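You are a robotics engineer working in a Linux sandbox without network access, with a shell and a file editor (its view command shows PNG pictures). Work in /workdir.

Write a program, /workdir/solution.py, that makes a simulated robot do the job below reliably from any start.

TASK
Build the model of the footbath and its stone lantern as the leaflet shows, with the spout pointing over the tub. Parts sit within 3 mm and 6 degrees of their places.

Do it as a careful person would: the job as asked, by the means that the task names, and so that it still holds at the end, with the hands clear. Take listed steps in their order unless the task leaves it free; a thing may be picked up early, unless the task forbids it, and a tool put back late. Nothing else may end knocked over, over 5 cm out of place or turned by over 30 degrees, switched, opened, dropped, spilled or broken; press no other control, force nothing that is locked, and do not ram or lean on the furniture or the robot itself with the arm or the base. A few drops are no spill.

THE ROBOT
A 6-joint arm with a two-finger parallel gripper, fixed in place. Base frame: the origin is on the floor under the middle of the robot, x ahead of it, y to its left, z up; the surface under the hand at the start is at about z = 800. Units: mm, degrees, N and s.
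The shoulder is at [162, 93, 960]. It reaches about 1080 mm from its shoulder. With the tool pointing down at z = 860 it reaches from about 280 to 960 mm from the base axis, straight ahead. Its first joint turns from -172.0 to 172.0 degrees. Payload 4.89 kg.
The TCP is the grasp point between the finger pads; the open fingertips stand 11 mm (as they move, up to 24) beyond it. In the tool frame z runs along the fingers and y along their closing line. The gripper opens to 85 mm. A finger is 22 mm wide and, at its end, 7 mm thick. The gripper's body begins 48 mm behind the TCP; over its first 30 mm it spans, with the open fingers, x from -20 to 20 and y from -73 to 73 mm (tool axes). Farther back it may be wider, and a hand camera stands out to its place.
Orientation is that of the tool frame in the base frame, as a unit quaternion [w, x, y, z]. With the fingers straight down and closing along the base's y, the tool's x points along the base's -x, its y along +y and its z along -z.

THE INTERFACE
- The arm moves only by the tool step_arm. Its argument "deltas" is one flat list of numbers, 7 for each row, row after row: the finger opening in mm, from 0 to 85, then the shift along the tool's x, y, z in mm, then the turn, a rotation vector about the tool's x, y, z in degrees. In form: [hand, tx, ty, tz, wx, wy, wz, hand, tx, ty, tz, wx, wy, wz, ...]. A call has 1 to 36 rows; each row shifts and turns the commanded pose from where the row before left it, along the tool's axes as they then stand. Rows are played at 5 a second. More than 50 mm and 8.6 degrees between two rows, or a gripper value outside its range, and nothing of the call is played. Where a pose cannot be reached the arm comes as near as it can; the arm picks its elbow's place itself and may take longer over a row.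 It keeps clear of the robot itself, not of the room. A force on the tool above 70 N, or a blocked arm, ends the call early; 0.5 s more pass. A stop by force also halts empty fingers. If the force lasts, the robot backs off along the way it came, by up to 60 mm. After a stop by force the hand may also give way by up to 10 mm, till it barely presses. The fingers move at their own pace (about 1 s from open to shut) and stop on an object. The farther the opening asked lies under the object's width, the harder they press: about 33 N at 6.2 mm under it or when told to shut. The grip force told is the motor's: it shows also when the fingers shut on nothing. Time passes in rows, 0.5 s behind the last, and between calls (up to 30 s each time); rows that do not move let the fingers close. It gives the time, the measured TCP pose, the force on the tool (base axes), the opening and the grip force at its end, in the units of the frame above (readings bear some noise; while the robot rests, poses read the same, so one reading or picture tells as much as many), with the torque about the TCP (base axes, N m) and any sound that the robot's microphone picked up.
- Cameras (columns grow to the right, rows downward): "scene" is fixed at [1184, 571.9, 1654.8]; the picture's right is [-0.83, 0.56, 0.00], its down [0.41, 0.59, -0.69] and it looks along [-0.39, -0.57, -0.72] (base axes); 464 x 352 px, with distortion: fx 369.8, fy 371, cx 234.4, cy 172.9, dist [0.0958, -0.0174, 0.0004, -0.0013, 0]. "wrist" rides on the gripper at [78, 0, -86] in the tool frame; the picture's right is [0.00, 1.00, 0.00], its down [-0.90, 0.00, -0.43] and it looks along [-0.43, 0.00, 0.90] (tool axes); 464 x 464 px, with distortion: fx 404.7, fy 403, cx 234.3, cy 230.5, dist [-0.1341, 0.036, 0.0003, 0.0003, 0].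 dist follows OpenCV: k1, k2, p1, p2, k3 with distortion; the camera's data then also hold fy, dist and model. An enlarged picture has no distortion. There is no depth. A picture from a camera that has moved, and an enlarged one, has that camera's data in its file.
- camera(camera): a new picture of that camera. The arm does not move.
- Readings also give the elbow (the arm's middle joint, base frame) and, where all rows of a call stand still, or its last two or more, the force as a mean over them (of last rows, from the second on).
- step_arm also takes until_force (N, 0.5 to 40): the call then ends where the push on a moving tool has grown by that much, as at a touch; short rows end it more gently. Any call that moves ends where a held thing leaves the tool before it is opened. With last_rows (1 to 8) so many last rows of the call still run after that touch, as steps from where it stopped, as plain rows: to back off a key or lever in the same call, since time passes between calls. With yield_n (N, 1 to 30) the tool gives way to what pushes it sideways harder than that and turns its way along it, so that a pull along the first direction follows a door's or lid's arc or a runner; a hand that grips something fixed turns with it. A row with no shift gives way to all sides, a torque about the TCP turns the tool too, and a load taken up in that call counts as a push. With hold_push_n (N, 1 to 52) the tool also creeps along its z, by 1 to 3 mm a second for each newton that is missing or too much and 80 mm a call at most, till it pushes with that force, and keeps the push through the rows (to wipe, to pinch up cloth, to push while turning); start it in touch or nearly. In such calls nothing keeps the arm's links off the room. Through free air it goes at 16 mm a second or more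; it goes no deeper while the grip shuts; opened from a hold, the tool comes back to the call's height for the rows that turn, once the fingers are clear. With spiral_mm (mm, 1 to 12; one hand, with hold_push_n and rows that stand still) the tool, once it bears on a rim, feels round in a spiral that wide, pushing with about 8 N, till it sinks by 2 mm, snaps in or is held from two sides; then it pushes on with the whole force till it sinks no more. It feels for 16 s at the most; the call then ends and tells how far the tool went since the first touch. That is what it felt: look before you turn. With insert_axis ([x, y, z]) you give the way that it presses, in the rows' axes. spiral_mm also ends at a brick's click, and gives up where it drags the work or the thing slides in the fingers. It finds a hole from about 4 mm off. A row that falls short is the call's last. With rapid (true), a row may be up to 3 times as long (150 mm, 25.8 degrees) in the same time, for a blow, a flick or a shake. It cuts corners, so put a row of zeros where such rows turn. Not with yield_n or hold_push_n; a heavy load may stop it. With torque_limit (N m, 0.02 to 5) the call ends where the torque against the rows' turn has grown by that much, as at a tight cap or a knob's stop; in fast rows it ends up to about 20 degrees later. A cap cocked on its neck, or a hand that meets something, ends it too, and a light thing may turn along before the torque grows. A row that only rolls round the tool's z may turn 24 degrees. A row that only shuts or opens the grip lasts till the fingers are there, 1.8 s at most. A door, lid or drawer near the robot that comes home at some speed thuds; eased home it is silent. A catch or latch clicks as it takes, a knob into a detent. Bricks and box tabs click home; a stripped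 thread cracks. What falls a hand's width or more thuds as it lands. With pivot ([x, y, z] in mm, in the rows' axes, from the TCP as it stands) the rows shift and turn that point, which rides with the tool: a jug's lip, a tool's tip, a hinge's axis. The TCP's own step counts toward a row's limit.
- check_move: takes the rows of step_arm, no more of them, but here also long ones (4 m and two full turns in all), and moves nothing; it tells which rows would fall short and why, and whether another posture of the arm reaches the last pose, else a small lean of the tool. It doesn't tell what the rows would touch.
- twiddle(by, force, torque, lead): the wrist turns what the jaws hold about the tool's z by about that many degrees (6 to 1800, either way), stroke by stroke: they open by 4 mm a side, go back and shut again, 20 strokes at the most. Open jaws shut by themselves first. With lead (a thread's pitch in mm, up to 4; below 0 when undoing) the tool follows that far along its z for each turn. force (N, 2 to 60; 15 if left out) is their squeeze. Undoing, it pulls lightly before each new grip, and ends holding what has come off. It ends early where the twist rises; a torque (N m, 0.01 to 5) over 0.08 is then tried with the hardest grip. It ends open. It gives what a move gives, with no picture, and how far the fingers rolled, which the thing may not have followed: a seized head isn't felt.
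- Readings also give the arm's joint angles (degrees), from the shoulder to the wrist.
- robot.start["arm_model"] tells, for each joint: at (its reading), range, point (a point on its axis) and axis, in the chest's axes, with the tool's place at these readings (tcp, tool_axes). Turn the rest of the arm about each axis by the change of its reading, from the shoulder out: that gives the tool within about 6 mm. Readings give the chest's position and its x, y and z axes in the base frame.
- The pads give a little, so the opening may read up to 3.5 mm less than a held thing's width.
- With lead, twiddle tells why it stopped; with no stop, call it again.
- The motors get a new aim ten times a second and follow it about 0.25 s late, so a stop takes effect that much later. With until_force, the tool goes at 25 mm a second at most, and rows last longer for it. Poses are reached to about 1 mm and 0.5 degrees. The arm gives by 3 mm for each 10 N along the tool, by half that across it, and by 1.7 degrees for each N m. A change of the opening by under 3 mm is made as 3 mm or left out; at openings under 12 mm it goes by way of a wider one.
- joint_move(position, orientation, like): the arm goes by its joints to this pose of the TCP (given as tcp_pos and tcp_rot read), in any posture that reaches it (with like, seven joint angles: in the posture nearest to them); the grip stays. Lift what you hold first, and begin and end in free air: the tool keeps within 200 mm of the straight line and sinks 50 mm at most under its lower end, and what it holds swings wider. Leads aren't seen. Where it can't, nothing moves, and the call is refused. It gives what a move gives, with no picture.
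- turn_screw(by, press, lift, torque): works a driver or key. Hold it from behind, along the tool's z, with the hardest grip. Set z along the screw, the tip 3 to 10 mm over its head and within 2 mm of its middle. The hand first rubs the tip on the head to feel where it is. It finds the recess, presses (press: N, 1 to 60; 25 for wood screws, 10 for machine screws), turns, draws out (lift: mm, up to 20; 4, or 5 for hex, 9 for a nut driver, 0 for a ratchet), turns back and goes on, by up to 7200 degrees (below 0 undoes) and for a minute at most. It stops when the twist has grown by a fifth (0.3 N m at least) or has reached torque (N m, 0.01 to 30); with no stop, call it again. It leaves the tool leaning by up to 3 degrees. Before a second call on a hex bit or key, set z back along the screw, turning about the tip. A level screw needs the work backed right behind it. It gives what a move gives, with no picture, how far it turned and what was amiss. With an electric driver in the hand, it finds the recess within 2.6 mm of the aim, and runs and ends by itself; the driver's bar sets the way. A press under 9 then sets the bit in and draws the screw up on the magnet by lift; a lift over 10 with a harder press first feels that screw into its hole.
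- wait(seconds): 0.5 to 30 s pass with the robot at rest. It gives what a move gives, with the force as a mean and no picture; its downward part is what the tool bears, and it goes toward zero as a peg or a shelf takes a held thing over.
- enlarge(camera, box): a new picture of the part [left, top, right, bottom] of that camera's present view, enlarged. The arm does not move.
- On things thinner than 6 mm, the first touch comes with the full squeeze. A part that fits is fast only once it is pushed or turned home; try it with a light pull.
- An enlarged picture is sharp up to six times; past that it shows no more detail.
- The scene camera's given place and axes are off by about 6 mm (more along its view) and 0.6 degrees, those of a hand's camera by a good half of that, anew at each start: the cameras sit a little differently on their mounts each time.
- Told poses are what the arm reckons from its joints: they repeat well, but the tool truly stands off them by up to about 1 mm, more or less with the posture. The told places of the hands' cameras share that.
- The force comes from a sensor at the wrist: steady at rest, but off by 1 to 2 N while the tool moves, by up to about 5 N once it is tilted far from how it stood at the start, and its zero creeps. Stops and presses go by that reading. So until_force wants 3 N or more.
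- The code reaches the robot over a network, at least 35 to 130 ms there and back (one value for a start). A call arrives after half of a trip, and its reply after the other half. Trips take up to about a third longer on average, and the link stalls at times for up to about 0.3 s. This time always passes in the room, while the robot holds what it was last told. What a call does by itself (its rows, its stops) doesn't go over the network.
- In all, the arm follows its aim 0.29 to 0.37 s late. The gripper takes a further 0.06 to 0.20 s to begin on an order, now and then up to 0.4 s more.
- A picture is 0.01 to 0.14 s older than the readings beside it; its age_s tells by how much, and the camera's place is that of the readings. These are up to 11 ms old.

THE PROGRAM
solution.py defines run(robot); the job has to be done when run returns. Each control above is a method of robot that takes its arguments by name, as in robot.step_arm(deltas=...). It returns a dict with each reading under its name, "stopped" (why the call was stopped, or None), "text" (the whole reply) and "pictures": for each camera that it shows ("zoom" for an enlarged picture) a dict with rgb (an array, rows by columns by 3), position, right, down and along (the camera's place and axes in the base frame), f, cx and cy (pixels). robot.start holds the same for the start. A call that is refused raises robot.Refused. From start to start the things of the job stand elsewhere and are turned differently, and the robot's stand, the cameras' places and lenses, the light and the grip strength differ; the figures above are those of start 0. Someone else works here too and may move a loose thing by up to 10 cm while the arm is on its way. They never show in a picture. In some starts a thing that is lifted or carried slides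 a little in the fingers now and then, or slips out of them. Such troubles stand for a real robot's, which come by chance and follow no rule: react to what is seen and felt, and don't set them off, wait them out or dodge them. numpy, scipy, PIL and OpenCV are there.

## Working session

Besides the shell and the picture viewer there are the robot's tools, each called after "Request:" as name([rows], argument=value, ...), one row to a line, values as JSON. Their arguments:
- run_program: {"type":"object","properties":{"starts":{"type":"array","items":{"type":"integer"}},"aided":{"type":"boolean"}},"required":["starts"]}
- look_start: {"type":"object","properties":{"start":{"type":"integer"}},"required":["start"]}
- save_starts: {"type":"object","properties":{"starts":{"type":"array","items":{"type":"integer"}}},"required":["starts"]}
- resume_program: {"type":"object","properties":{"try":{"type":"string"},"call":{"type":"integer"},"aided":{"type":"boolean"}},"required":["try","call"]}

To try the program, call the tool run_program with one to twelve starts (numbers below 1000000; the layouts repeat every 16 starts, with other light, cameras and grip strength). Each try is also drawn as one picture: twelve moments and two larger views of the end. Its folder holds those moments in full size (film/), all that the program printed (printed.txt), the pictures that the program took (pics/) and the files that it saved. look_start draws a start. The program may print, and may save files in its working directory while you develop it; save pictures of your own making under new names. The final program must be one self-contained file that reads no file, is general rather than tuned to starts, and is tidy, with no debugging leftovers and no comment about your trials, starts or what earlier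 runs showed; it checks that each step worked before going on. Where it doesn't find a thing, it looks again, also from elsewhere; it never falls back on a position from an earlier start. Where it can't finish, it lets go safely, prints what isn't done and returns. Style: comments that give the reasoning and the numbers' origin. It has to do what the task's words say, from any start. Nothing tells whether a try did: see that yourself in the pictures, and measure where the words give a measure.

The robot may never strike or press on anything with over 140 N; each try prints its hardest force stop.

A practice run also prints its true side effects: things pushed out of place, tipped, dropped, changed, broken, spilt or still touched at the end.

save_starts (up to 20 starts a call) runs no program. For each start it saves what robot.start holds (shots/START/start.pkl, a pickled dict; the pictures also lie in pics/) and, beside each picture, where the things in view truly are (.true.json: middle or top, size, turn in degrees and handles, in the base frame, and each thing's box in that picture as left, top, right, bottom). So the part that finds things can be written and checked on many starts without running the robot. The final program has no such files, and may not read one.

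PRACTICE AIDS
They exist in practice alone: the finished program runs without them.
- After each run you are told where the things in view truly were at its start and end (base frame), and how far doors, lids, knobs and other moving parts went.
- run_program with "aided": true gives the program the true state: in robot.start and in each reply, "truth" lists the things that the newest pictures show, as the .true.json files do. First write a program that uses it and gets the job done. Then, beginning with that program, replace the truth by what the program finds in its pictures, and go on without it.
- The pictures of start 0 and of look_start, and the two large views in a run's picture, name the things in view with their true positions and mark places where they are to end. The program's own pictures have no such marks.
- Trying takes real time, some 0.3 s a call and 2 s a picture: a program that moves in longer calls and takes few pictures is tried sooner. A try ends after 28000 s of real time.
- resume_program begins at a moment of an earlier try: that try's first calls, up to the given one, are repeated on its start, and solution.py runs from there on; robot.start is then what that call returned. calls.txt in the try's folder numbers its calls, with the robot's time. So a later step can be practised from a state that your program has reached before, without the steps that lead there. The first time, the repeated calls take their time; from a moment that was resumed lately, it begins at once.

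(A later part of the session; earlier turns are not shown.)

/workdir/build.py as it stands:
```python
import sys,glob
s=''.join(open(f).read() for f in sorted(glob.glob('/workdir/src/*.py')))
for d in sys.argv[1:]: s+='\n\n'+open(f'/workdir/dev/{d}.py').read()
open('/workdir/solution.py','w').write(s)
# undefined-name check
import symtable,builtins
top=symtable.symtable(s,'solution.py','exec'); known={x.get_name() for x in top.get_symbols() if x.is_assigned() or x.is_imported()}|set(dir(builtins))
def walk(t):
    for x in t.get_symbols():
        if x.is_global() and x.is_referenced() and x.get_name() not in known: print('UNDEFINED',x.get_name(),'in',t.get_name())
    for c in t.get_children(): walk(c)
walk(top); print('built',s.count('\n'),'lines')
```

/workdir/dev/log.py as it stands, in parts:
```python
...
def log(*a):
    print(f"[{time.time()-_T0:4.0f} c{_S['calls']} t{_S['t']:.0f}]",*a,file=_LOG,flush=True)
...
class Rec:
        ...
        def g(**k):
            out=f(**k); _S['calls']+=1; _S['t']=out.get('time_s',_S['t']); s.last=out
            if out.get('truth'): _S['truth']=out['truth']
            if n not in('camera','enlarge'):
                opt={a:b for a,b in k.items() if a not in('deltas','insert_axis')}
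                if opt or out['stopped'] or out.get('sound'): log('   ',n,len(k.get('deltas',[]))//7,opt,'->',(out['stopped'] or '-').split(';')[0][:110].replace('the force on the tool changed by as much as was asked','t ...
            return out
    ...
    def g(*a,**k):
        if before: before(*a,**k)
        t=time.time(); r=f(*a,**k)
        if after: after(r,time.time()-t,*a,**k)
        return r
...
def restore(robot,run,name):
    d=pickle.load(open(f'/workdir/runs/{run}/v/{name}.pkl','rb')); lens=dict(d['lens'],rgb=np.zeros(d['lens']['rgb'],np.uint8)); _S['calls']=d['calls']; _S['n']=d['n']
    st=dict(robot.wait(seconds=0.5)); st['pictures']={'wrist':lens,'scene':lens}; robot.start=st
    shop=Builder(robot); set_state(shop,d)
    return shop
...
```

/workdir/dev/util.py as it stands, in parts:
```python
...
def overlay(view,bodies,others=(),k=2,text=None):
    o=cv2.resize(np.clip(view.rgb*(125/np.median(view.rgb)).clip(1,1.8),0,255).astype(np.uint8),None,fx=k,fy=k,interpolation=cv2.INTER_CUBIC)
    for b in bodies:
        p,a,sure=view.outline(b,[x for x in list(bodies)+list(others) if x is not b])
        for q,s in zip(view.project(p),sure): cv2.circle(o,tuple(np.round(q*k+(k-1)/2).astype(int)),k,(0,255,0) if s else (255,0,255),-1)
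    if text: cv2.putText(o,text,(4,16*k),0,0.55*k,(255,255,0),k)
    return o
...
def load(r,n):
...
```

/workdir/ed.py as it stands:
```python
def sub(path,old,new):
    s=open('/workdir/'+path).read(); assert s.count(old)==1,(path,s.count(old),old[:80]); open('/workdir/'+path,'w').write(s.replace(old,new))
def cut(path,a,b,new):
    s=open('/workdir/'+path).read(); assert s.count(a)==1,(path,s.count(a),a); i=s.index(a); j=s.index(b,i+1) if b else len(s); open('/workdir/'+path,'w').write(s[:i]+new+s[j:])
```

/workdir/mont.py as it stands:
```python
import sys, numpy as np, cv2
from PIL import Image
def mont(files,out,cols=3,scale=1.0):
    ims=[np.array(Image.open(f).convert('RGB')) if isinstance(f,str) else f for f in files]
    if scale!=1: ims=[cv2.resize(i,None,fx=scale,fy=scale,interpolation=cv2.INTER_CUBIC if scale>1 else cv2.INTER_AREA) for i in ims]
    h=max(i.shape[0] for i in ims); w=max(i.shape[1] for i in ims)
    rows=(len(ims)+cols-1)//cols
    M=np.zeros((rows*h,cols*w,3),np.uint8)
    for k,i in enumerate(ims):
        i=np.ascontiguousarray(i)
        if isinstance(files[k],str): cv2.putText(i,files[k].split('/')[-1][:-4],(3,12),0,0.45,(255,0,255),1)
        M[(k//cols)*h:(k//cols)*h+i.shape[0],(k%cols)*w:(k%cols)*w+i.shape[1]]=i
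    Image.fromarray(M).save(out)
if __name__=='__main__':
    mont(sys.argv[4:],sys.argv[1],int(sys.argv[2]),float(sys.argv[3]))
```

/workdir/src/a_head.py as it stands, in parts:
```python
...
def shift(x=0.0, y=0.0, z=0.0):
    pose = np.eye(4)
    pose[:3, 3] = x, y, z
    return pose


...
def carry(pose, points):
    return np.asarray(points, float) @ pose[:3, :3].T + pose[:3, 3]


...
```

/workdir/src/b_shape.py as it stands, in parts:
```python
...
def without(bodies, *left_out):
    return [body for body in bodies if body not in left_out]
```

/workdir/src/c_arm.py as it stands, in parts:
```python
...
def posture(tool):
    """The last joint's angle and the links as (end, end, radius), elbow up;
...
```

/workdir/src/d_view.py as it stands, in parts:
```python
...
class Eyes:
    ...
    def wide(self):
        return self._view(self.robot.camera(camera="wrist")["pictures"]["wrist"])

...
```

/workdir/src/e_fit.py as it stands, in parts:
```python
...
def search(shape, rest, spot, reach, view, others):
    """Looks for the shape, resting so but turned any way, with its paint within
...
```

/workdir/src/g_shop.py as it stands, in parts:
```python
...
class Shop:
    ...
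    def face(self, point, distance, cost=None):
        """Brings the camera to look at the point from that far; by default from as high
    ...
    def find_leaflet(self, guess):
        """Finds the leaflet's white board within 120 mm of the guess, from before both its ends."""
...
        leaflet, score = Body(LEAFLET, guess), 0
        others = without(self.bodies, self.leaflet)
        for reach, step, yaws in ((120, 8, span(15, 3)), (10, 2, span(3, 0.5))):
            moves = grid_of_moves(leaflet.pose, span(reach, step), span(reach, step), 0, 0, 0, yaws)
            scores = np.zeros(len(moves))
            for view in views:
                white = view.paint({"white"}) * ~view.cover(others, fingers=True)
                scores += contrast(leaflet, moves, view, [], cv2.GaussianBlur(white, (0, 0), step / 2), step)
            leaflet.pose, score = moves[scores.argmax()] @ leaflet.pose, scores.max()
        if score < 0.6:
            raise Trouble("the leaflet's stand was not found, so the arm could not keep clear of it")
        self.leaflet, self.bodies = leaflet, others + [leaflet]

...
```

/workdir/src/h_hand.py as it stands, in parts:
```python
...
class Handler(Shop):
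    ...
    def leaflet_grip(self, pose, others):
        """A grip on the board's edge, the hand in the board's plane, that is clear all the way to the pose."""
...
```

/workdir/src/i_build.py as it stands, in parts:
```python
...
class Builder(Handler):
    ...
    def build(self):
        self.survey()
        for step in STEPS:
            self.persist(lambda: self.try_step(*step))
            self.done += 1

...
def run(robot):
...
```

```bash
wrap(Handler,'plan',lambda r,dt,s,body,poses,*a:(not a or dt>3) and log('plan',pb(body),r and (f'w {r[0].width} at {r[0].pose[:3,3]} lean {[round(angle((p@r[0].pose)[:3,2],-Z)) for p in (body.pose,r[1])]} cost {r[0].cost:.2f} rolls {[round(posture(p@r[0].pose)[0]) for p in (body.pose,r[1])]}'),f'{dt:.1f}s'))
def _tr(r,dt,body,view,others,reach,yaw):
    if view.n==_S['n'] and body in _S['shop'].bodies: log(f'  track v{view.n} {r[0]:.2f}',pb(r[1]),'moved',r[1].middle-body.middle,true_of(r[1]))
wrap(None,'track',_tr)
wrap(Handler,'take',lambda r,dt,s,body,poses:(log('took; opening',s.arm.opening,'held vs grip',p6(s.held.pose@s.grip.pose)),dump(s)))
wrap(Handler,'lower',lambda r,dt,s,tool,force:log(f'  lower {force}: proud {r:.1f} off',(s.arm.tool-tool)[:2,3]))
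_TN={'tub':'model tub','bench':'model bench','post':'model post','spout':'bamboo spout','gable':'white gable','roof':'model roof','light box':'stone light box','base':'model base'}
def true_of(b):
    c=[t for t in _S.get('tr') or [] if t['name']==_TN.get(b.shape.name,b.shape.name)]
    if not c: return ''
    t=min(c,key=lambda t:norm(t['centre']-b.middle)); return f"TRUE off {(t['centre']-b.middle).round(1)} tilt {t['tilt']} (mine {angle(b.pose[:3,2],Z):.0f})"
wrap(None,'track_in_hand',lambda r,dt,part,view,others,frame:log(f'  inhand v{view.n}',p6(inverse(view.tool)@r[1].pose@_S['shop'].grip.pose),'sup %.2f'%support(r[1],view,others),true_of(r[1]),f'{dt:.1f}s'))
_sup=support
def support(*a): _S['sup']=_sup(*a); return _S['sup']
wrap(Builder,'sits',lambda r,dt,s,b:log(f'SITS v{_S["n"]}',b.shape.name,r,'%.2f'%_S['sup'],true_of(b)))
def event(*a): log('EVENT',*a); _S['ev'].append(f"{_S['shop'].done}:c{_S['calls']} "+' '.join(map(str,a))[:60])
wrap(Builder,'try_step',None,lambda s,shape,*a:(log('STEP',s.done,shape.name),dump(s)))
wrap(Builder,'recover',None,lambda s,t:(event(repr(t)),dump(s)))
wrap(Handler,'slide_leaflet',None,lambda s,pose:event('slide',(inverse(s.leaflet_home)@pose)[0,3].round()))
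wrap(Handler,'set_down',None,lambda s,pose:event('park',pb(Body(s.held.shape,pose))))
wrap(Handler,'stopover',lambda r,dt,s,b,*a:log('stopover',pb(b),'->',r is not None and pb(Body(b.shape,r)),f'{dt:.1f}s'))
wrap(Handler,'leaflet_grip',lambda r,dt,s,*a:log('leaflet grip',r and (r.pose[:3,3],r.pose[:3,2]),f'{dt:.1f}s'))
_run=run
def guarded(f):
    try: f()
    except Exception: print(traceback.format_exc()[-600:]); log(traceback.format_exc())
    print(' | '.join(_S['ev'])[:900]); log('END',_S['shop'].done)
def run(robot): guarded(lambda:_run(Rec(robot)))
E
cat > e1.py <<'E'
from ed import *
cut('dev/util.py','def load(r,n):','def p6(p)','''def load(r,n):
    d=pickle.load(open(f'{rundir(r)}/v/{n}.pkl','rb'))
    if type(d) is tuple:
        p,mount,corr,op,tint,bodies,held,tr=d; d=dict(p=p,vtool=camera_pose(p)@inverse(mount),mount=mount@corr,opening=op,tint=tint,bodies=bodies,held=held,truth=tr)
    p=d['p']; p['rgb']=cv2.imdecode(p['rgb'],1); v=View(p,d['vtool'],d['mount'],d['opening'],d['tint']); v.n=n; v.truth=d['truth']; v.opening=d['opening']; v.d=d
    v.bodies=[mk(t) for t in d['bodies']]; v.held=d['held'] and Body(SHAPES[d['held'][0]],v.tool@d['held'][1]); return v
_L=open('/workdir/dev/log.py').read(); import copy; SH=SHAPES; exec(_L[_L.index('def set_state'):_L.index('def restore')]); exec(_L[_L.index('def pb('):_L.index('class Rec')])
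def shop_at(r,n):
    d=pickle.load(open(f'{rundir(r)}/v/{n}.pkl','rb'))
    class R: start=pickle.load(open('/workdir/shots/0/start.pkl','rb'))
    shop=Builder(R); set_state(shop,d); shop.arm.tool,shop.arm.roll,shop.arm.opening=d['tool'],d['roll'],d['opening']; return shop
''')
E
python3 e1.py; python3 build.py log; cat > t19.py <<'E'
# kinematic dry run of the whole job: no pictures, perfect arm
import sys; ARG=sys.argv[1:]; sys.argv=sys.argv[:1]
exec(open('t7.py').read())
def dry(shop,out):
    arm=shop.arm
    def play(poses,still=2,**k):
        if poses: arm.tool=list(poses)[-1]; arm.roll=(posture(arm.tool) or [0])[0]
        arm.opening=arm.asked if not(shop.grip and arm.asked<shop.grip.width and arm.asked==max(0,shop.grip.width-SQUEEZE)) else shop.grip.width
    arm.play=play; shop.look_again=lambda *a:True; shop.sits=lambda b:True; shop.look_in_hand=lambda *a:None
    def lower(tool,f): arm.tool=shift(z=5)@tool
    shop.lower=lower
    def insert(seat,depth):
        t=shop.base.pose@seat@inverse(shop.held.pose); shop.go(shift(z=50)@t); arm.tool=t; lean=angle(t[:3,2],-Z)
        if lean>25: out.append(f'{shop.held.shape.name} lean {lean:.0f}')
    shop.insert=insert
    def fl(g): n=sum(shop.face(carry(g,(x,-100,0)),470) for x in(-170,170)); n<2 and out.append(f'views{n}')
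    shop.find_leaflet=fl
    for name,f in dict(slide_leaflet=lambda p:f'{shop.done}:slide {(inverse(shop.leaflet_home)@p)[0,3]:.0f}',set_down=lambda p:f'{shop.done}:park {pb(Body(shop.held.shape,p))}',recover=lambda t:f'{shop.done}:{t!r}').items():
        def g(a,name=name,f=f): out.append(f(a)); return getattr(Builder,name)(shop,a)
        setattr(shop,name,g)
def full(s):
    shop=offline(s); shop.leaflet_home=shop.leaflet.pose
    corners = carry(inverse(shop.base.pose), np.vstack([body.corners for body in shop.bodies]))
    shop.table = Body(Shape("table", [block("wood", *((z, *np.ptp(corners, axis=0)[:2]) for z in (-1, 0)))]), shop.base.pose @ shift(*middle_of(corners)[:2]))
    return shop
for s in ARG:
    shop=full(int(s)); out=[]; dry(shop,out); shop.survey=lambda:None; T=time.time()
    try: shop.build(); shop.tidy_up()
    except Trouble as e: out.append(f'FAIL {shop.done} {e!r}')
    print(s,'%.0fs'%(time.time()-T),' | '.join(out)[:600],flush=True)
E
(timeout 550 python3 t19.py 0 1 2 3 4 5 6 7 > o1.txt 2>&1 &  timeout 550 python3 t19.py 8 9 10 11 12 13 14 15 > o2.txt 2>&1; wait); cat o1.txt o2.txt
```

```text
built 1876 lines
0 55s 1:slide 333 | 1:park roof [ 590.8 -481.7  826.2] yaw 180.0 tilt 0 | 14:slide -117 | 14:park light box [ 630.5 -361.6  813.5] yaw 30.0 tilt 0 | 14:park steam vent [ 450.8 -482.   819. ] yaw 0.0 tilt 0 | 14:park roof [ 590.9 -541.7  826.2] yaw 180.0 tilt 0 | views1 | 16:slide -27 | 19:slide 303 | 20:slide 0
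1 22s 
2 32s 1:slide 269 | views1 | 20:slide 0
3 59s 13:slide -179 | views1 | FAIL 16 Lost('the hand cannot get at it')
4 28s 1:slide 154 | 1:park roof [597.2 377.7 826.2] yaw -30.0 tilt 0 | views1 | spout lean 45 | long beam lean 30 | 20:slide 0 | views1
5 23s 
6 60s 13:slide 121 | 13:park roof [700.1 326.8 826.2] yaw -60.0 tilt 0 | views1 | gable lean 30 | 14:slide -149 | views1 | 19:slide 121 | views1 | 19:park stone hat [ 739.3 -333.3  813.5] yaw 90.0 tilt 0 | 20:slide 0
7 43s 3:slide 309 | 3:park roof [ 463.  -451.1  826.2] yaw 0.0 tilt 0 | views1 | 20:slide 0
8 42s 16:slide 362 | 20:slide 0
9 37s 3:slide 367 | 3:park roof [ 404.9 -530.1  826.2] yaw 90.0 tilt 0 | 20:slide 0 | views1
10 46s 17:slide 239 | views1 | 17:park stone pillar [ 767.6 -368.6  822.8] yaw 0.0 tilt 0 | 20:slide 0
11 33s 17:slide 242 | views1 | stone pillar lean 30 | 20:slide 0
12 20s 
13 24s long beam lean 38
14 23s 
15 16s FAIL 15 Lost('the hand cannot get at it')
```

```bash
cd /workdir && export OMP_NUM_THREADS=1 OPENBLAS_NUM_THREADS=1; cat > e1.py <<'E'
from ed import *
sub('src/g_shop.py','''        views = [self.eyes.wide() for x in (-170, 170) if self.face(carry(guess, (x, -100, 0)), 470)]
''','''        views = [self.eyes.wide() for side in (-1, 1)
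                 if any(self.face(carry(guess, (side * x, -100, 0)), distance) for x in (170, 50) for distance in (470, 380))]
''')
E
python3 e1.py; python3 build.py log
```

```text
built 1877 lines
```

Request:
run_program(starts=[2,7,12,1], aided=true)

```text
start 2: the program ran to its end; ended at 311 s after 153 calls; force stops 0; side effects: none; picture: runs/026_start2/film.png
truly, at the start (base frame, mm): model tub middle [821.0, -160.0, 808.0], turned 77.0 degrees; model bench middle [675.0, -213.0, 813.0], turned 28.0 degrees; model bench middle [772.0, -80.0, 813.0], turned -7.0 degrees; model post middle [670.0, -460.0, 855.0], turned 90.0 degrees; model post middle [670.0, -410.0, 855.0], turned 90.0 degrees; model post middle [670.0, -360.0, 855.0], turned 90.0 degrees; model post middle [670.0, -310.0, 855.0], turned 90.0 degrees; bamboo spout middle [726.0, -533.0, 820.0], turned 155.0 degrees; short beam middle [763.0, 425.0, 805.0], turned 141.0 degrees; white gable middle [715.0, -435.0, 833.0], turned 90.0 degrees; short beam middle [750.0, 192.0, 805.0], turned 91.0 degrees; white gable middle [715.0, -335.0, 833.0], turned 90.0 degrees; long beam middle [826.0, 221.0, 805.0], turned 95.0 degrees; long beam middle [818.0, 45.0, 805.0], turned 74.0 degrees; long beam middle [639.0, 415.0, 805.0], turned -82.0 degrees; model roof middle [635.0, 204.0, 827.0], turned 88.0 degrees
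truly, at the end (base frame, mm): model tub middle [626.0, -62.0, 820.0], turned 90.0 degrees; model bench middle [675.0, -213.0, 813.0], turned 28.0 degrees; model bench middle [772.0, -80.0, 813.0], turned -7.0 degrees; model post middle [670.0, -460.0, 855.0], turned 90.0 degrees; model post middle [670.0, -410.0, 855.0], turned 90.0 degrees; model post middle [670.0, -360.0, 855.0], turned 90.0 degrees; model post middle [670.0, -310.0, 855.0], turned 90.0 degrees; bamboo spout middle [726.0, -533.0, 820.0], turned 155.0 degrees; short beam middle [763.0, 425.0, 805.0], turned 141.0 degrees; white gable middle [715.0, -435.0, 833.0], turned 90.0 degrees; short beam middle [750.0, 192.0, 805.0], turned 91.0 degrees; white gable middle [715.0, -335.0, 833.0], turned 90.0 degrees; long beam middle [826.0, 221.0, 805.0], turned 95.0 degrees; long beam middle [818.0, 45.0, 805.0], turned 74.0 degrees; long beam middle [639.0, 415.0, 805.0], turned -82.0 degrees; model roof middle [635.0, 204.0, 827.0], turned 88.0 degrees
Stopped, as the fingers did not close on its sides. Not set: spout, bench, bench, post, post, post, post, short beam, short beam, long beam, long beam, gable, gable, long beam, roof, steam vent, stone pillar, light box, stone hat
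1:c81 slide 268.0 | 1:c86 Bumped('the fingers did not close on its sides') | 1:c86 slide 268.0 | 1:c91 Bumped('the fingers did not close on its sides') | 1:c91 slide 268.0 | 1:c96 Bumped('the fingers did not close on its sides') | 1:c96 slide 268.0 | 1:c101 Bumped('the fingers did not close on its sides') | 1:c101 slide 268.0 | 1:c106 Bumped('the fingers did not close on its sides') | 1:c106 slide 268.0 | 1:c111 Bumped('the fingers did not close on its sides') | 1:c111 slide 268.0 | 1:c116 Bumped('the fingers did not close on its sides') | 1:c116 slide 268.0 | 1:c121 Bumped('the fingers did not close on its sides') | 1:c121 slide 268.0 | 1:c126 Bumped('the fingers did not close on its sides') | 1:c126 slide 268.0 | 1:c131 Bumped('the fingers did not close on its sides') | 1:c131 slide 268.0 | 1:c136 Bumped('the fingers did not close on its sides') | 1:c136 slide 268.0 | 1:c141 Bumped('th

start 7: the program ran to its end; ended at 798 s after 435 calls; force stops 0; side effects: none; picture: runs/026_start7/film.png
truly, at the start (base frame, mm): model tub middle [744.0, -272.0, 808.0], turned -88.0 degrees; model bench middle [860.0, -560.0, 813.0], turned -170.0 degrees; model bench middle [866.0, -267.0, 813.0], turned 19.0 degrees; model post middle [753.0, -503.0, 855.0], turned 86.0 degrees; model post middle [757.0, -453.0, 855.0], turned 86.0 degrees; model post middle [761.0, -403.0, 855.0], turned 86.0 degrees; model post middle [764.0, -353.0, 855.0], turned 86.0 degrees; bamboo spout middle [680.0, -498.0, 820.0], turned 21.0 degrees; short beam middle [779.0, 131.0, 805.0], turned -30.0 degrees; white gable middle [800.0, -481.0, 833.0], turned 86.0 degrees; short beam middle [834.0, 47.0, 805.0], turned 168.0 degrees; white gable middle [807.0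, -381.0, 833.0], turned 86.0 degrees; long beam middle [783.0, 355.0, 805.0], turned 71.0 degrees; long beam middle [855.0, 297.0, 805.0], turned -87.0 degrees; long beam middle [639.0, 382.0, 805.0], turned 158.0 degrees; model roof middle [630.0, 200.0, 827.0], turned 90.0 degrees
truly, at the end (base frame, mm): model tub middle [675.0, -112.0, 820.0], turned -90.0 degrees; model bench middle [709.0, -112.0, 825.0], turned -90.0 degrees; model bench middle [641.0, -112.0, 825.0], turned 90.0 degrees; model post middle [717.0, -170.0, 855.0], turned 90.0 degrees; model post middle [717.0, -54.0, 855.0], turned 90.0 degrees; model post middle [633.0, -54.0, 855.0], turned 90.0 degrees; short beam middle [675.0, -54.0, 885.0], turned 0.0 degrees; white gable middle [675.0, -54.0, 906.0], turned 0.0 degrees; long beam middle [633.0, -112.0, 896.0], turned -90.0 degrees; model roof middle [675.0, -112.0, 920.0], turned 90.0 degrees; steam vent middle [675.0, -112.0, 956.0], turned 90.0 degrees; stone pillar middle [719.0, 0.0, 831.0], turned -90.0 degrees; stone light box middle [719.0, 0.0, 859.0], turned -90.0 degrees; stone hat middle [718.0, 0.0, 879.0], turned 0.0 degrees; model base middle [675.0, -90.0, 809.0], turned 90.0 degrees; leaflet middle [463.0, -121.0, 933.0], turned 85.0 degrees
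The footbath and its lantern are built.
2:c88 Trouble('it is no longer where it was') | 3:c110 slide 308.0 | 3:c117 park roof [ 463.1 -451.1  826.2] yaw 0.0 tilt 0 | 20:c424 slide 0.0

start 12: the program ran to its end; ended at 781 s after 439 calls; force stops 0; side effects: none; picture: runs/026_start12/film.png
truly, at the start (base frame, mm): model tub middle [793.0, -236.0, 808.0], turned 56.0 degrees; model bench middle [871.0, -191.0, 813.0], turned -93.0 degrees; model bench middle [853.0, -71.0, 813.0], turned 19.0 degrees; model post middle [730.0, -479.0, 855.0], turned 87.0 degrees; model post middle [733.0, -429.0, 855.0], turned 87.0 degrees; model post middle [735.0, -379.0, 855.0], turned 87.0 degrees; model post middle [738.0, -329.0, 855.0], turned 87.0 degrees; bamboo spout middle [760.0, -597.0, 820.0], turned -28.0 degrees; short beam middle [844.0, 15.0, 805.0], turned -8.0 degrees; white gable middle [776.0, -457.0, 833.0], turned 87.0 degrees; short beam middle [671.0, 157.0, 805.0], turned 25.0 degrees; white gable middle [782.0, -357.0, 833.0], turned 87.0 degrees; long beam middle [853.0, 296.0, 805.0], turned -86.0 degrees; long beam middle [700.0, 287.0, 805.0], turned 83.0 degrees; long beam middle [789.0, 318.0, 805.0], turned 84.0 degrees; model roof middle [552.0, 334.0, 827.0], turned 116.0 degrees
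truly, at the end (base frame, mm): model bench middle [708.0, -62.0, 825.0], turned -91.0 degrees; model post middle [716.0, -121.0, 855.0], turned 90.0 degrees; model post middle [717.0, -5.0, 855.0], turned 90.0 degrees; model post middle [632.0, -120.0, 855.0], turned 90.0 degrees; model roof middle [674.0, -63.0, 920.0], turned 90.0 degrees; steam vent middle [673.0, -63.0, 956.0], turned -90.0 degrees; stone pillar middle [718.0, 49.0, 831.0], turned 90.0 degrees; stone hat middle [719.0, 49.0, 879.0], turned 180.0 degrees; model base middle [674.0, -40.0, 809.0], turned 90.0 degrees; leaflet middle [438.0, -32.0, 933.0], turned 93.0 degrees
The footbath and its lantern are built.
10:c261 Dropped('it left the fingers')

start 1: the program ran to its end; ended at 1258 s after 634 calls; force stops 0; side effects: none; picture: runs/026_start1/film.png
truly, at the start (base frame, mm): model tub middle [819.0, 0.0, 808.0], turned 40.0 degrees; model bench middle [783.0, 181.0, 813.0], turned -119.0 degrees; model bench middle [562.0, -424.0, 813.0], turned 63.0 degrees; model post middle [746.0, -428.0, 855.0], turned 84.0 degrees; model post middle [752.0, -378.0, 855.0], turned 84.0 degrees; model post middle [757.0, -328.0, 855.0], turned 84.0 degrees; model post middle [763.0, -278.0, 855.0], turned 84.0 degrees; bamboo spout middle [816.0, -174.0, 820.0], turned -159.0 degrees; short beam middle [680.0, 171.0, 805.0], turned 20.0 degrees; white gable middle [794.0, -408.0, 833.0], turned 84.0 degrees; short beam middle [877.0, 155.0, 805.0], turned 102.0 degrees; white gable middle [805.0, -308.0, 833.0], turned 84.0 degrees; long beam middle [883.0, 340.0, 805.0], turned 94.0 degrees; long beam middle [840.0, 399.0, 805.0], turned 91.0 degrees; long beam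 middle [713.0, 498.0, 805.0], turned 27.0 degrees; model roof middle [610.0, 332.0, 827.0], turned 92.0 degrees
truly, at the end (base frame, mm): model tub middle [674.0, -13.0, 820.0], turned 90.0 degrees; model bench middle [640.0, -13.0, 825.0], turned -89.0 degrees; model bench middle [707.0, -13.0, 825.0], turned 90.0 degrees; model post middle [716.0, -71.0, 855.0], turned 90.0 degrees; model post middle [715.0, 45.0, 855.0], turned 90.0 degrees; model post middle [631.0, 45.0, 855.0], turned 90.0 degrees; short beam middle [673.0, 45.0, 885.0], turned 0.0 degrees; white gable middle [674.0, 45.0, 906.0], turned -179.0 degrees; long beam middle [632.0, -14.0, 896.0], turned 90.0 degrees; model roof middle [674.0, -14.0, 920.0], turned 91.0 degrees; steam vent middle [674.0, -14.0, 956.0], turned 91.0 degrees; stone pillar middle [717.0, 99.0, 831.0], turned 180.0 degrees; stone light box middle [834.0, -117.0, 813.0], turned -119.0 degrees; stone hat middle [809.0, -537.0, 813.0], turned -46.0 degrees; leaflet middle [445.0, 6.0, 933.0], turned 91.0 degrees; model base middle [673.0, 9.0, 809.0], turned 90.0 degrees
Stopped, as it was not found. Not set: stone pillar, light box, stone hat
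1:c91 Dropped('it left the fingers') | 14:c320 slide -3.0 | 14:c331 Trouble('no grip on it is clear') | 14:c331 slide 27.0 | 14:c338 park roof [618.7 330.  826.2] yaw 120.0 tilt 0 | 14:c357 Trouble('no grip on it is clear') | 14:c357 slide -3.0 | 14:c368 Trouble('no grip on it is clear') | 14:c368 slide 27.0 | 14:c381 Trouble('no grip on it is clear') | 14:c382 slide -63.0 | 14:c389 park stone pillar [ 498.3 -309.9  822.8] yaw 60.0 tilt 0 | 14:c405 Trouble('no grip on it is clear') | 14:c405 slide -93.0 | 14:c412 park stone pillar [ 498.2 -349.9  822.8] yaw 60.0 tilt 0 | 17:c511 Trouble('it is not seen in its place') | 17:c623 slide 0.0
```

```bash
cd /workdir && export OMP_NUM_THREADS=1 OPENBLAS_NUM_THREADS=1; grep -hE "leaflet|force': 20" runs/026_start{7,1}/log.txt | grep -v "grip" | cut -c1-170; grep -A4 -m1 "EVENT slide" runs/026_start2/log.txt | cut -c1-170;  cat > stats.py <<'E'
import re,glob,sys,collections
S=collections.defaultdict(list); P=collections.defaultdict(list)
for r in sys.argv[1:]:
  for f in sorted(glob.glob(f'/workdir/runs/{r}*/log.txt')):
    cur=[]
    for l in open(f):
        if 'took' in l: cur=[]
        if 'lower' in l: cur.append(re.findall(r'proud (\S+)',l)[0])
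        if 'spiral' in l: cur.append('s')
        m=re.search(r'SITS v\d+ (.*) (True|False) (\S+)',l)
        if m:
            S[m[1]].append(float(m[3]))
            if cur: P[m[1]].append(' '.join(cur)); cur=[]
for k in S:
    one=[float(p) for p in P[k] if ' ' not in p]; two=[p for p in P[k] if p.count(' ') in (1,2)]
    print(k,'sup',sorted(S[k])[:5],f'| direct {len(one)}',one and (min(one),max(one)),f'felt {len(two)}',two and max(float(p.split()[-1]) for p in two),'|',' / '.join(p for p in P[k] if p.count(' ')>2))
E
python3 stats.py 026; grep -E "SITS.*False" runs/026*/log.txt; awk '/STEP 14/,/STEP 15/' runs/026_start1/log.txt | grep -E "plan|track" | head -8 | cut -c1-200
```

```text
[   7 c7 t11] leaflet [-20.2  118.22  -6.5 ] vs guess [-42.2  -41.78  -6.5 ] v3 
[  26 c23 t38] leaflet [-19.11 118.5   -5.81] vs guess [ 0.  -0.   0.5] v11 
[ 205 c128 t246]     step_arm 32 {'until_force': 20} -> - tcp [ 406.7  375.7 1061.8] F [-0.06 -2.1   4.57] op 3.1  
[ 217 c135 t262] leaflet [289.54 121.6   -0.5 ] vs guess [ 0.   2.  -0.5] v58 
[ 753 c428 t784]     step_arm 32 {'until_force': 20} -> - tcp [ 427.4   80.1 1062.4] F [0.31 0.87 0.38] op 2.7  
[ 761 c435 t798] leaflet [-16.83 113.69  -5.09] vs guess [ 0.  -2.   0.5] v162 
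[   7 c7 t11] leaflet [ 23.79 132.1    1.5 ] vs guess [  1.79 -27.9    1.5 ] v3 
[  26 c23 t39] leaflet [ 22.26 134.77   1.82] vs guess [2.  6.  0.5] v11 
[ 501 c324 t575]     step_arm 3 {'until_force': 20} -> - tcp [ 389.9 -189.4 1062.4] F [-0.78  1.58  3.64] op 3.0  
[ 511 c331 t588] leaflet [ 20.94 134.86   0.5 ] vs guess [2.  0.  0.5] v131 
[ 549 c350 t635]     step_arm 5 {'until_force': 20} -> - tcp [ 389.8 -159.3 1062.3] F [-1.19  0.99  1.04] op 2.7  
[ 557 c357 t648] leaflet [ 48.68 135.27   0.  ] vs guess [-0. -0.  0.] v137 
[ 567 c361 t662]     step_arm 5 {'until_force': 20} -> - tcp [ 390.  -189.5 1062.5] F [-1.82  3.98  3.78] op 3.0  
[ 575 c368 t675] leaflet [ 22.28 135.28   1.  ] vs guess [4. 0. 1.] v139 
[ 586 c372 t690]     step_arm 5 {'until_force': 20} -> - tcp [ 389.9 -159.8 1061.8] F [-1.63  1.25  0.92] op 2.7  
[ 594 c379 t702] leaflet [ 46.92 134.26   0.  ] vs guess [-2.  0.  0.] v141 
[ 632 c400 t755]     step_arm 11 {'until_force': 20} -> - tcp [ 389.7 -249.2 1062.4] F [-1.55  2.96  1.75] op 3.0  
[ 642 c405 t765] leaflet [-38.86 136.99   0.5 ] vs guess [2.  2.  0.5] v147 
[ 678 c423 t816]     step_arm 6 {'until_force': 20} -> - tcp [ 390.4 -189.6 1062.1] F [-1.39  2.61  0.82] op 3.0  
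[ 689 c428 t826] leaflet [-70.03 133.96   0.5 ] vs guess [ 2.  -0.   0.5] v152 
[1172 c627 t1245]     step_arm 11 {'until_force': 20} -> - tcp [ 396.9 -191.  1061.9] F [-1.29  0.77  0.39] op 2.7  
[1180 c634 t1258] leaflet [ 21.15 131.48   1.6 ] vs guess [-0.  -2.  -0.5] v234 
[  95 c81 t108] EVENT slide 268.0
[  95 c81 t108] leaflet grip (array([202.86, 148.57, 258.92]), array([-0.64, -0.38, -0.67])) 0.0s
[ 100 c83 t122]     step_arm 12 {'until_force': 5} -> - tcp [ 344.4  161.2 1146.5] F [ 4.   0.8 -1.3] op 48.0  
[ 102 c86 t127] EVENT Bumped('the fingers did not close on its sides')
[ 103 c86 t127] STEP 1 spout
tub sup [0.98, 0.98, 0.99, 1.0] | direct 4 (0.4, 0.7) felt 0 [] | 
spout sup [0.87, 0.94, 1.0] | direct 0 [] felt 3 -0.2 | 
bench sup [0.95, 0.97, 0.98, 0.99, 0.99] | direct 5 (-0.2, 0.7) felt 1 -0.7 | 
post sup [0.94, 0.95, 0.96, 0.97, 0.98] | direct 12 (-0.4, 1.2) felt 0 [] | 
short beam sup [0.96, 0.98, 0.99, 0.99, 0.99] | direct 6 (0.1, 0.7) felt 0 [] | 
long beam sup [0.92, 0.94, 0.95, 0.97, 0.98] | direct 9 (-1.2, 1.0) felt 0 [] | 
gable sup [0.99, 0.99, 0.99, 1.0, 1.0] | direct 6 (-0.4, 0.5) felt 0 [] | 
roof sup [0.8, 0.9, 0.93] | direct 2 (-0.3, 0.0) felt 0 [] | 4.0 2.5 4.2 2.8 0.0
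steam vent sup [0.87, 0.92, 0.93] | direct 3 (0.4, 0.9) felt 0 [] | 
stone pillar sup [0.62, 0.94, 0.99] | direct 1 (1.0, 1.0) felt 2 1.5 | 
light box sup [0.82, 0.84] | direct 2 (0.3, 1.2) felt 0 [] | 
stone hat sup [0.91, 0.95] | direct 2 (0.2, 0.7) felt 0 [] | 
runs/026_start1/log.txt:[1002 c511 t992] SITS v178 stone pillar False 0.62 
[ 490 c320 t561] plan long beam [882.7 339.9 805.5] yaw 93.4 tilt 0 None 0.3s
[ 511 c331 t588] plan long beam [882.7 339.9 805.5] yaw 93.4 tilt 0 None 0.3s
[ 511 c331 t588] plan long beam [882.7 339.9 805.5] yaw 93.4 tilt 0 None 0.3s
[ 513 c331 t588] plan roof [609.3 331.  826.3] yaw 92.0 tilt 0 w 24.0 at [ 0.  0. 60.] lean [0, 0] cost 1.26 rolls [-73, -101] 0.2s
[ 514 c331 t588] plan roof [609.3 331.  826.3] yaw 92.0 tilt 0 w 24.0 at [ 0.  0. 60.] lean [0, 0] cost 1.26 rolls [-73, -101] 0.1s
[ 518 c333 t595]   track v132 0.86 roof [609.6 331.  826.3] yaw 92.1 tilt 0 moved [ 0.27 -0.01  0.06] TRUE off [0.4 1.  0.7] tilt 0 (mine 0)
[ 519 c333 t595] plan roof [609.6 331.  826.3] yaw 92.1 tilt 0 w 24.0 at [ 0.  0. 60.] lean [0, 0] cost 1.26 rolls [-73, -101] 0.1s
[ 522 c336 t601]   track v133 0.81 roof [609.2 331.9 826.3] yaw 92.1 tilt 0 moved [-0.45  0.95 -0.03] TRUE off [0.8 0.1 0.7] tilt 0 (mine 0)
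```

```bash
cd /workdir && export OMP_NUM_THREADS=1 OPENBLAS_NUM_THREADS=1; ls runs/026_start2/film; cat > t16.py <<'E'
exec(open('/workdir/dev/util.py').read())
st=pickle.load(open('shots/2/start.pkl','rb')); print([(j['range']) for j in st['arm_model']['joints']] if 'joints' in st['arm_model'] else st['arm_model'])
for r,c in (('026_start2','c81'),('026_start7','c110')):
    s=shop_at(r,c); pose=s.leaflet.pose@shift(268); g=s.leaflet_grip(pose,without(s.bodies,s.leaflet))
    for back in (0,50):
        t=s.leaflet.pose@g.pose@shift(z=-back); f=posture(t); print(t[:3,3],t[:3,2],t[:3,0],f[0],'elbow',f[1][1][0],'knuckle',f[1][4][0],'wrist',f[1][4][1])
s=shop_at('026_start2','c86'); t=s.arm.tool; f=posture(t); print(t[:3,3],t[:3,2],t[:3,0],s.arm.roll,f and (f[0],f[1][1][0]))
F=sorted(glob.glob('runs/026_start2/film/*'))
mont([cv2.imread(f)[...,::-1] for f in (F[7],F[9],F[11])]+[overlay(v,v.bodies,k=1) for v in (load('026_start1',n) for n in (177,178,179))],'view/a.png',3,1)
E
python3 t16.py
```

```text
00_0s.png
01_17s.png
02_37s.png
03_53s.png
04_69s.png
05_93s.png
06_121s.png
07_160s.png
08_202s.png
09_231s.png
10_273s.png
11_311s.png
{'at': [-65.04, 12.39, 0.0, 78.76, 91.05, 90.03, -64.96], 'range': [[-170.0, 170.0], [-95.0, 112.0], [0.0, 0.0], [2.0, 164.0], [-66.0, 273.0], [-170.0, 170.0], [-175.0, 175.0]], 'point': [[60.0, 0.0, 0.0], [185.1, 58.2, 0.0], [185.1, 58.2, 0.0], [104.8, -79.7, 415.1], [270.2, -435.0, 407.3], [385.4, -381.4, 407.3], [427.5, -471.9, 307.1]], 'axis': [[0.0, 0.0, 1.0], [0.9066, 0.422, 0.0], [0.0, 0.0, 0.0], [0.9066, 0.422, 0.0], [-0.9066, -0.422, 0.0], [-0.422, 0.9066, 0.0018], [-0.0012, 0.0014, -1.0]], 'slides': [False, False, False, False, False, False, False], 'tcp': [427.3, -471.7, 165.0], 'tool_axes': [[-1.0, 0.0014, 0.0012], [0.0014, 1.0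, 0.0014], [-0.0012, 0.0014, -1.0]]}
[ 328.08  160.77 1058.9 ] [ 0.39 -0.64 -0.67] [-0.3  -0.77  0.56] -37.04554492308688 elbow [ -45.33  -85.97 1362.67] knuckle [ 157.07  252.2  1235.  ] wrist [ 233.68  314.73 1220.14]
[ 308.58  192.57 1092.2 ] [ 0.39 -0.64 -0.67] [-0.3  -0.77  0.56] -28.27477736578663 elbow [ -27.15  -88.14 1366.52] knuckle [ 146.26  277.83 1279.27] wrist [ 214.19  346.52 1253.44]
[ 426.9    79.48 1061.9 ] [ 0.43 -0.39 -0.82] [-0.26 -0.92  0.3 ] -76.55431985344879 elbow [-114.64  -25.01 1346.65] knuckle [ 233.11  160.16 1218.58] wrist [ 323.34  173.08 1259.7 ]
[ 405.51   98.81 1102.75] [ 0.43 -0.39 -0.82] [-0.26 -0.92  0.3 ] -71.7410048104244 elbow [-134.38  -44.18 1335.35] knuckle [ 211.59  171.87 1262.97] wrist [ 301.96  192.41 1300.56]
[ 344.4  161.3 1146.3] [ 0.36 -0.58 -0.73] [-0.56 -0.76  0.32] -24.3 (np.float64(-24.234661037839352), array([ -68.51,  -89.64, 1355.06]))
```

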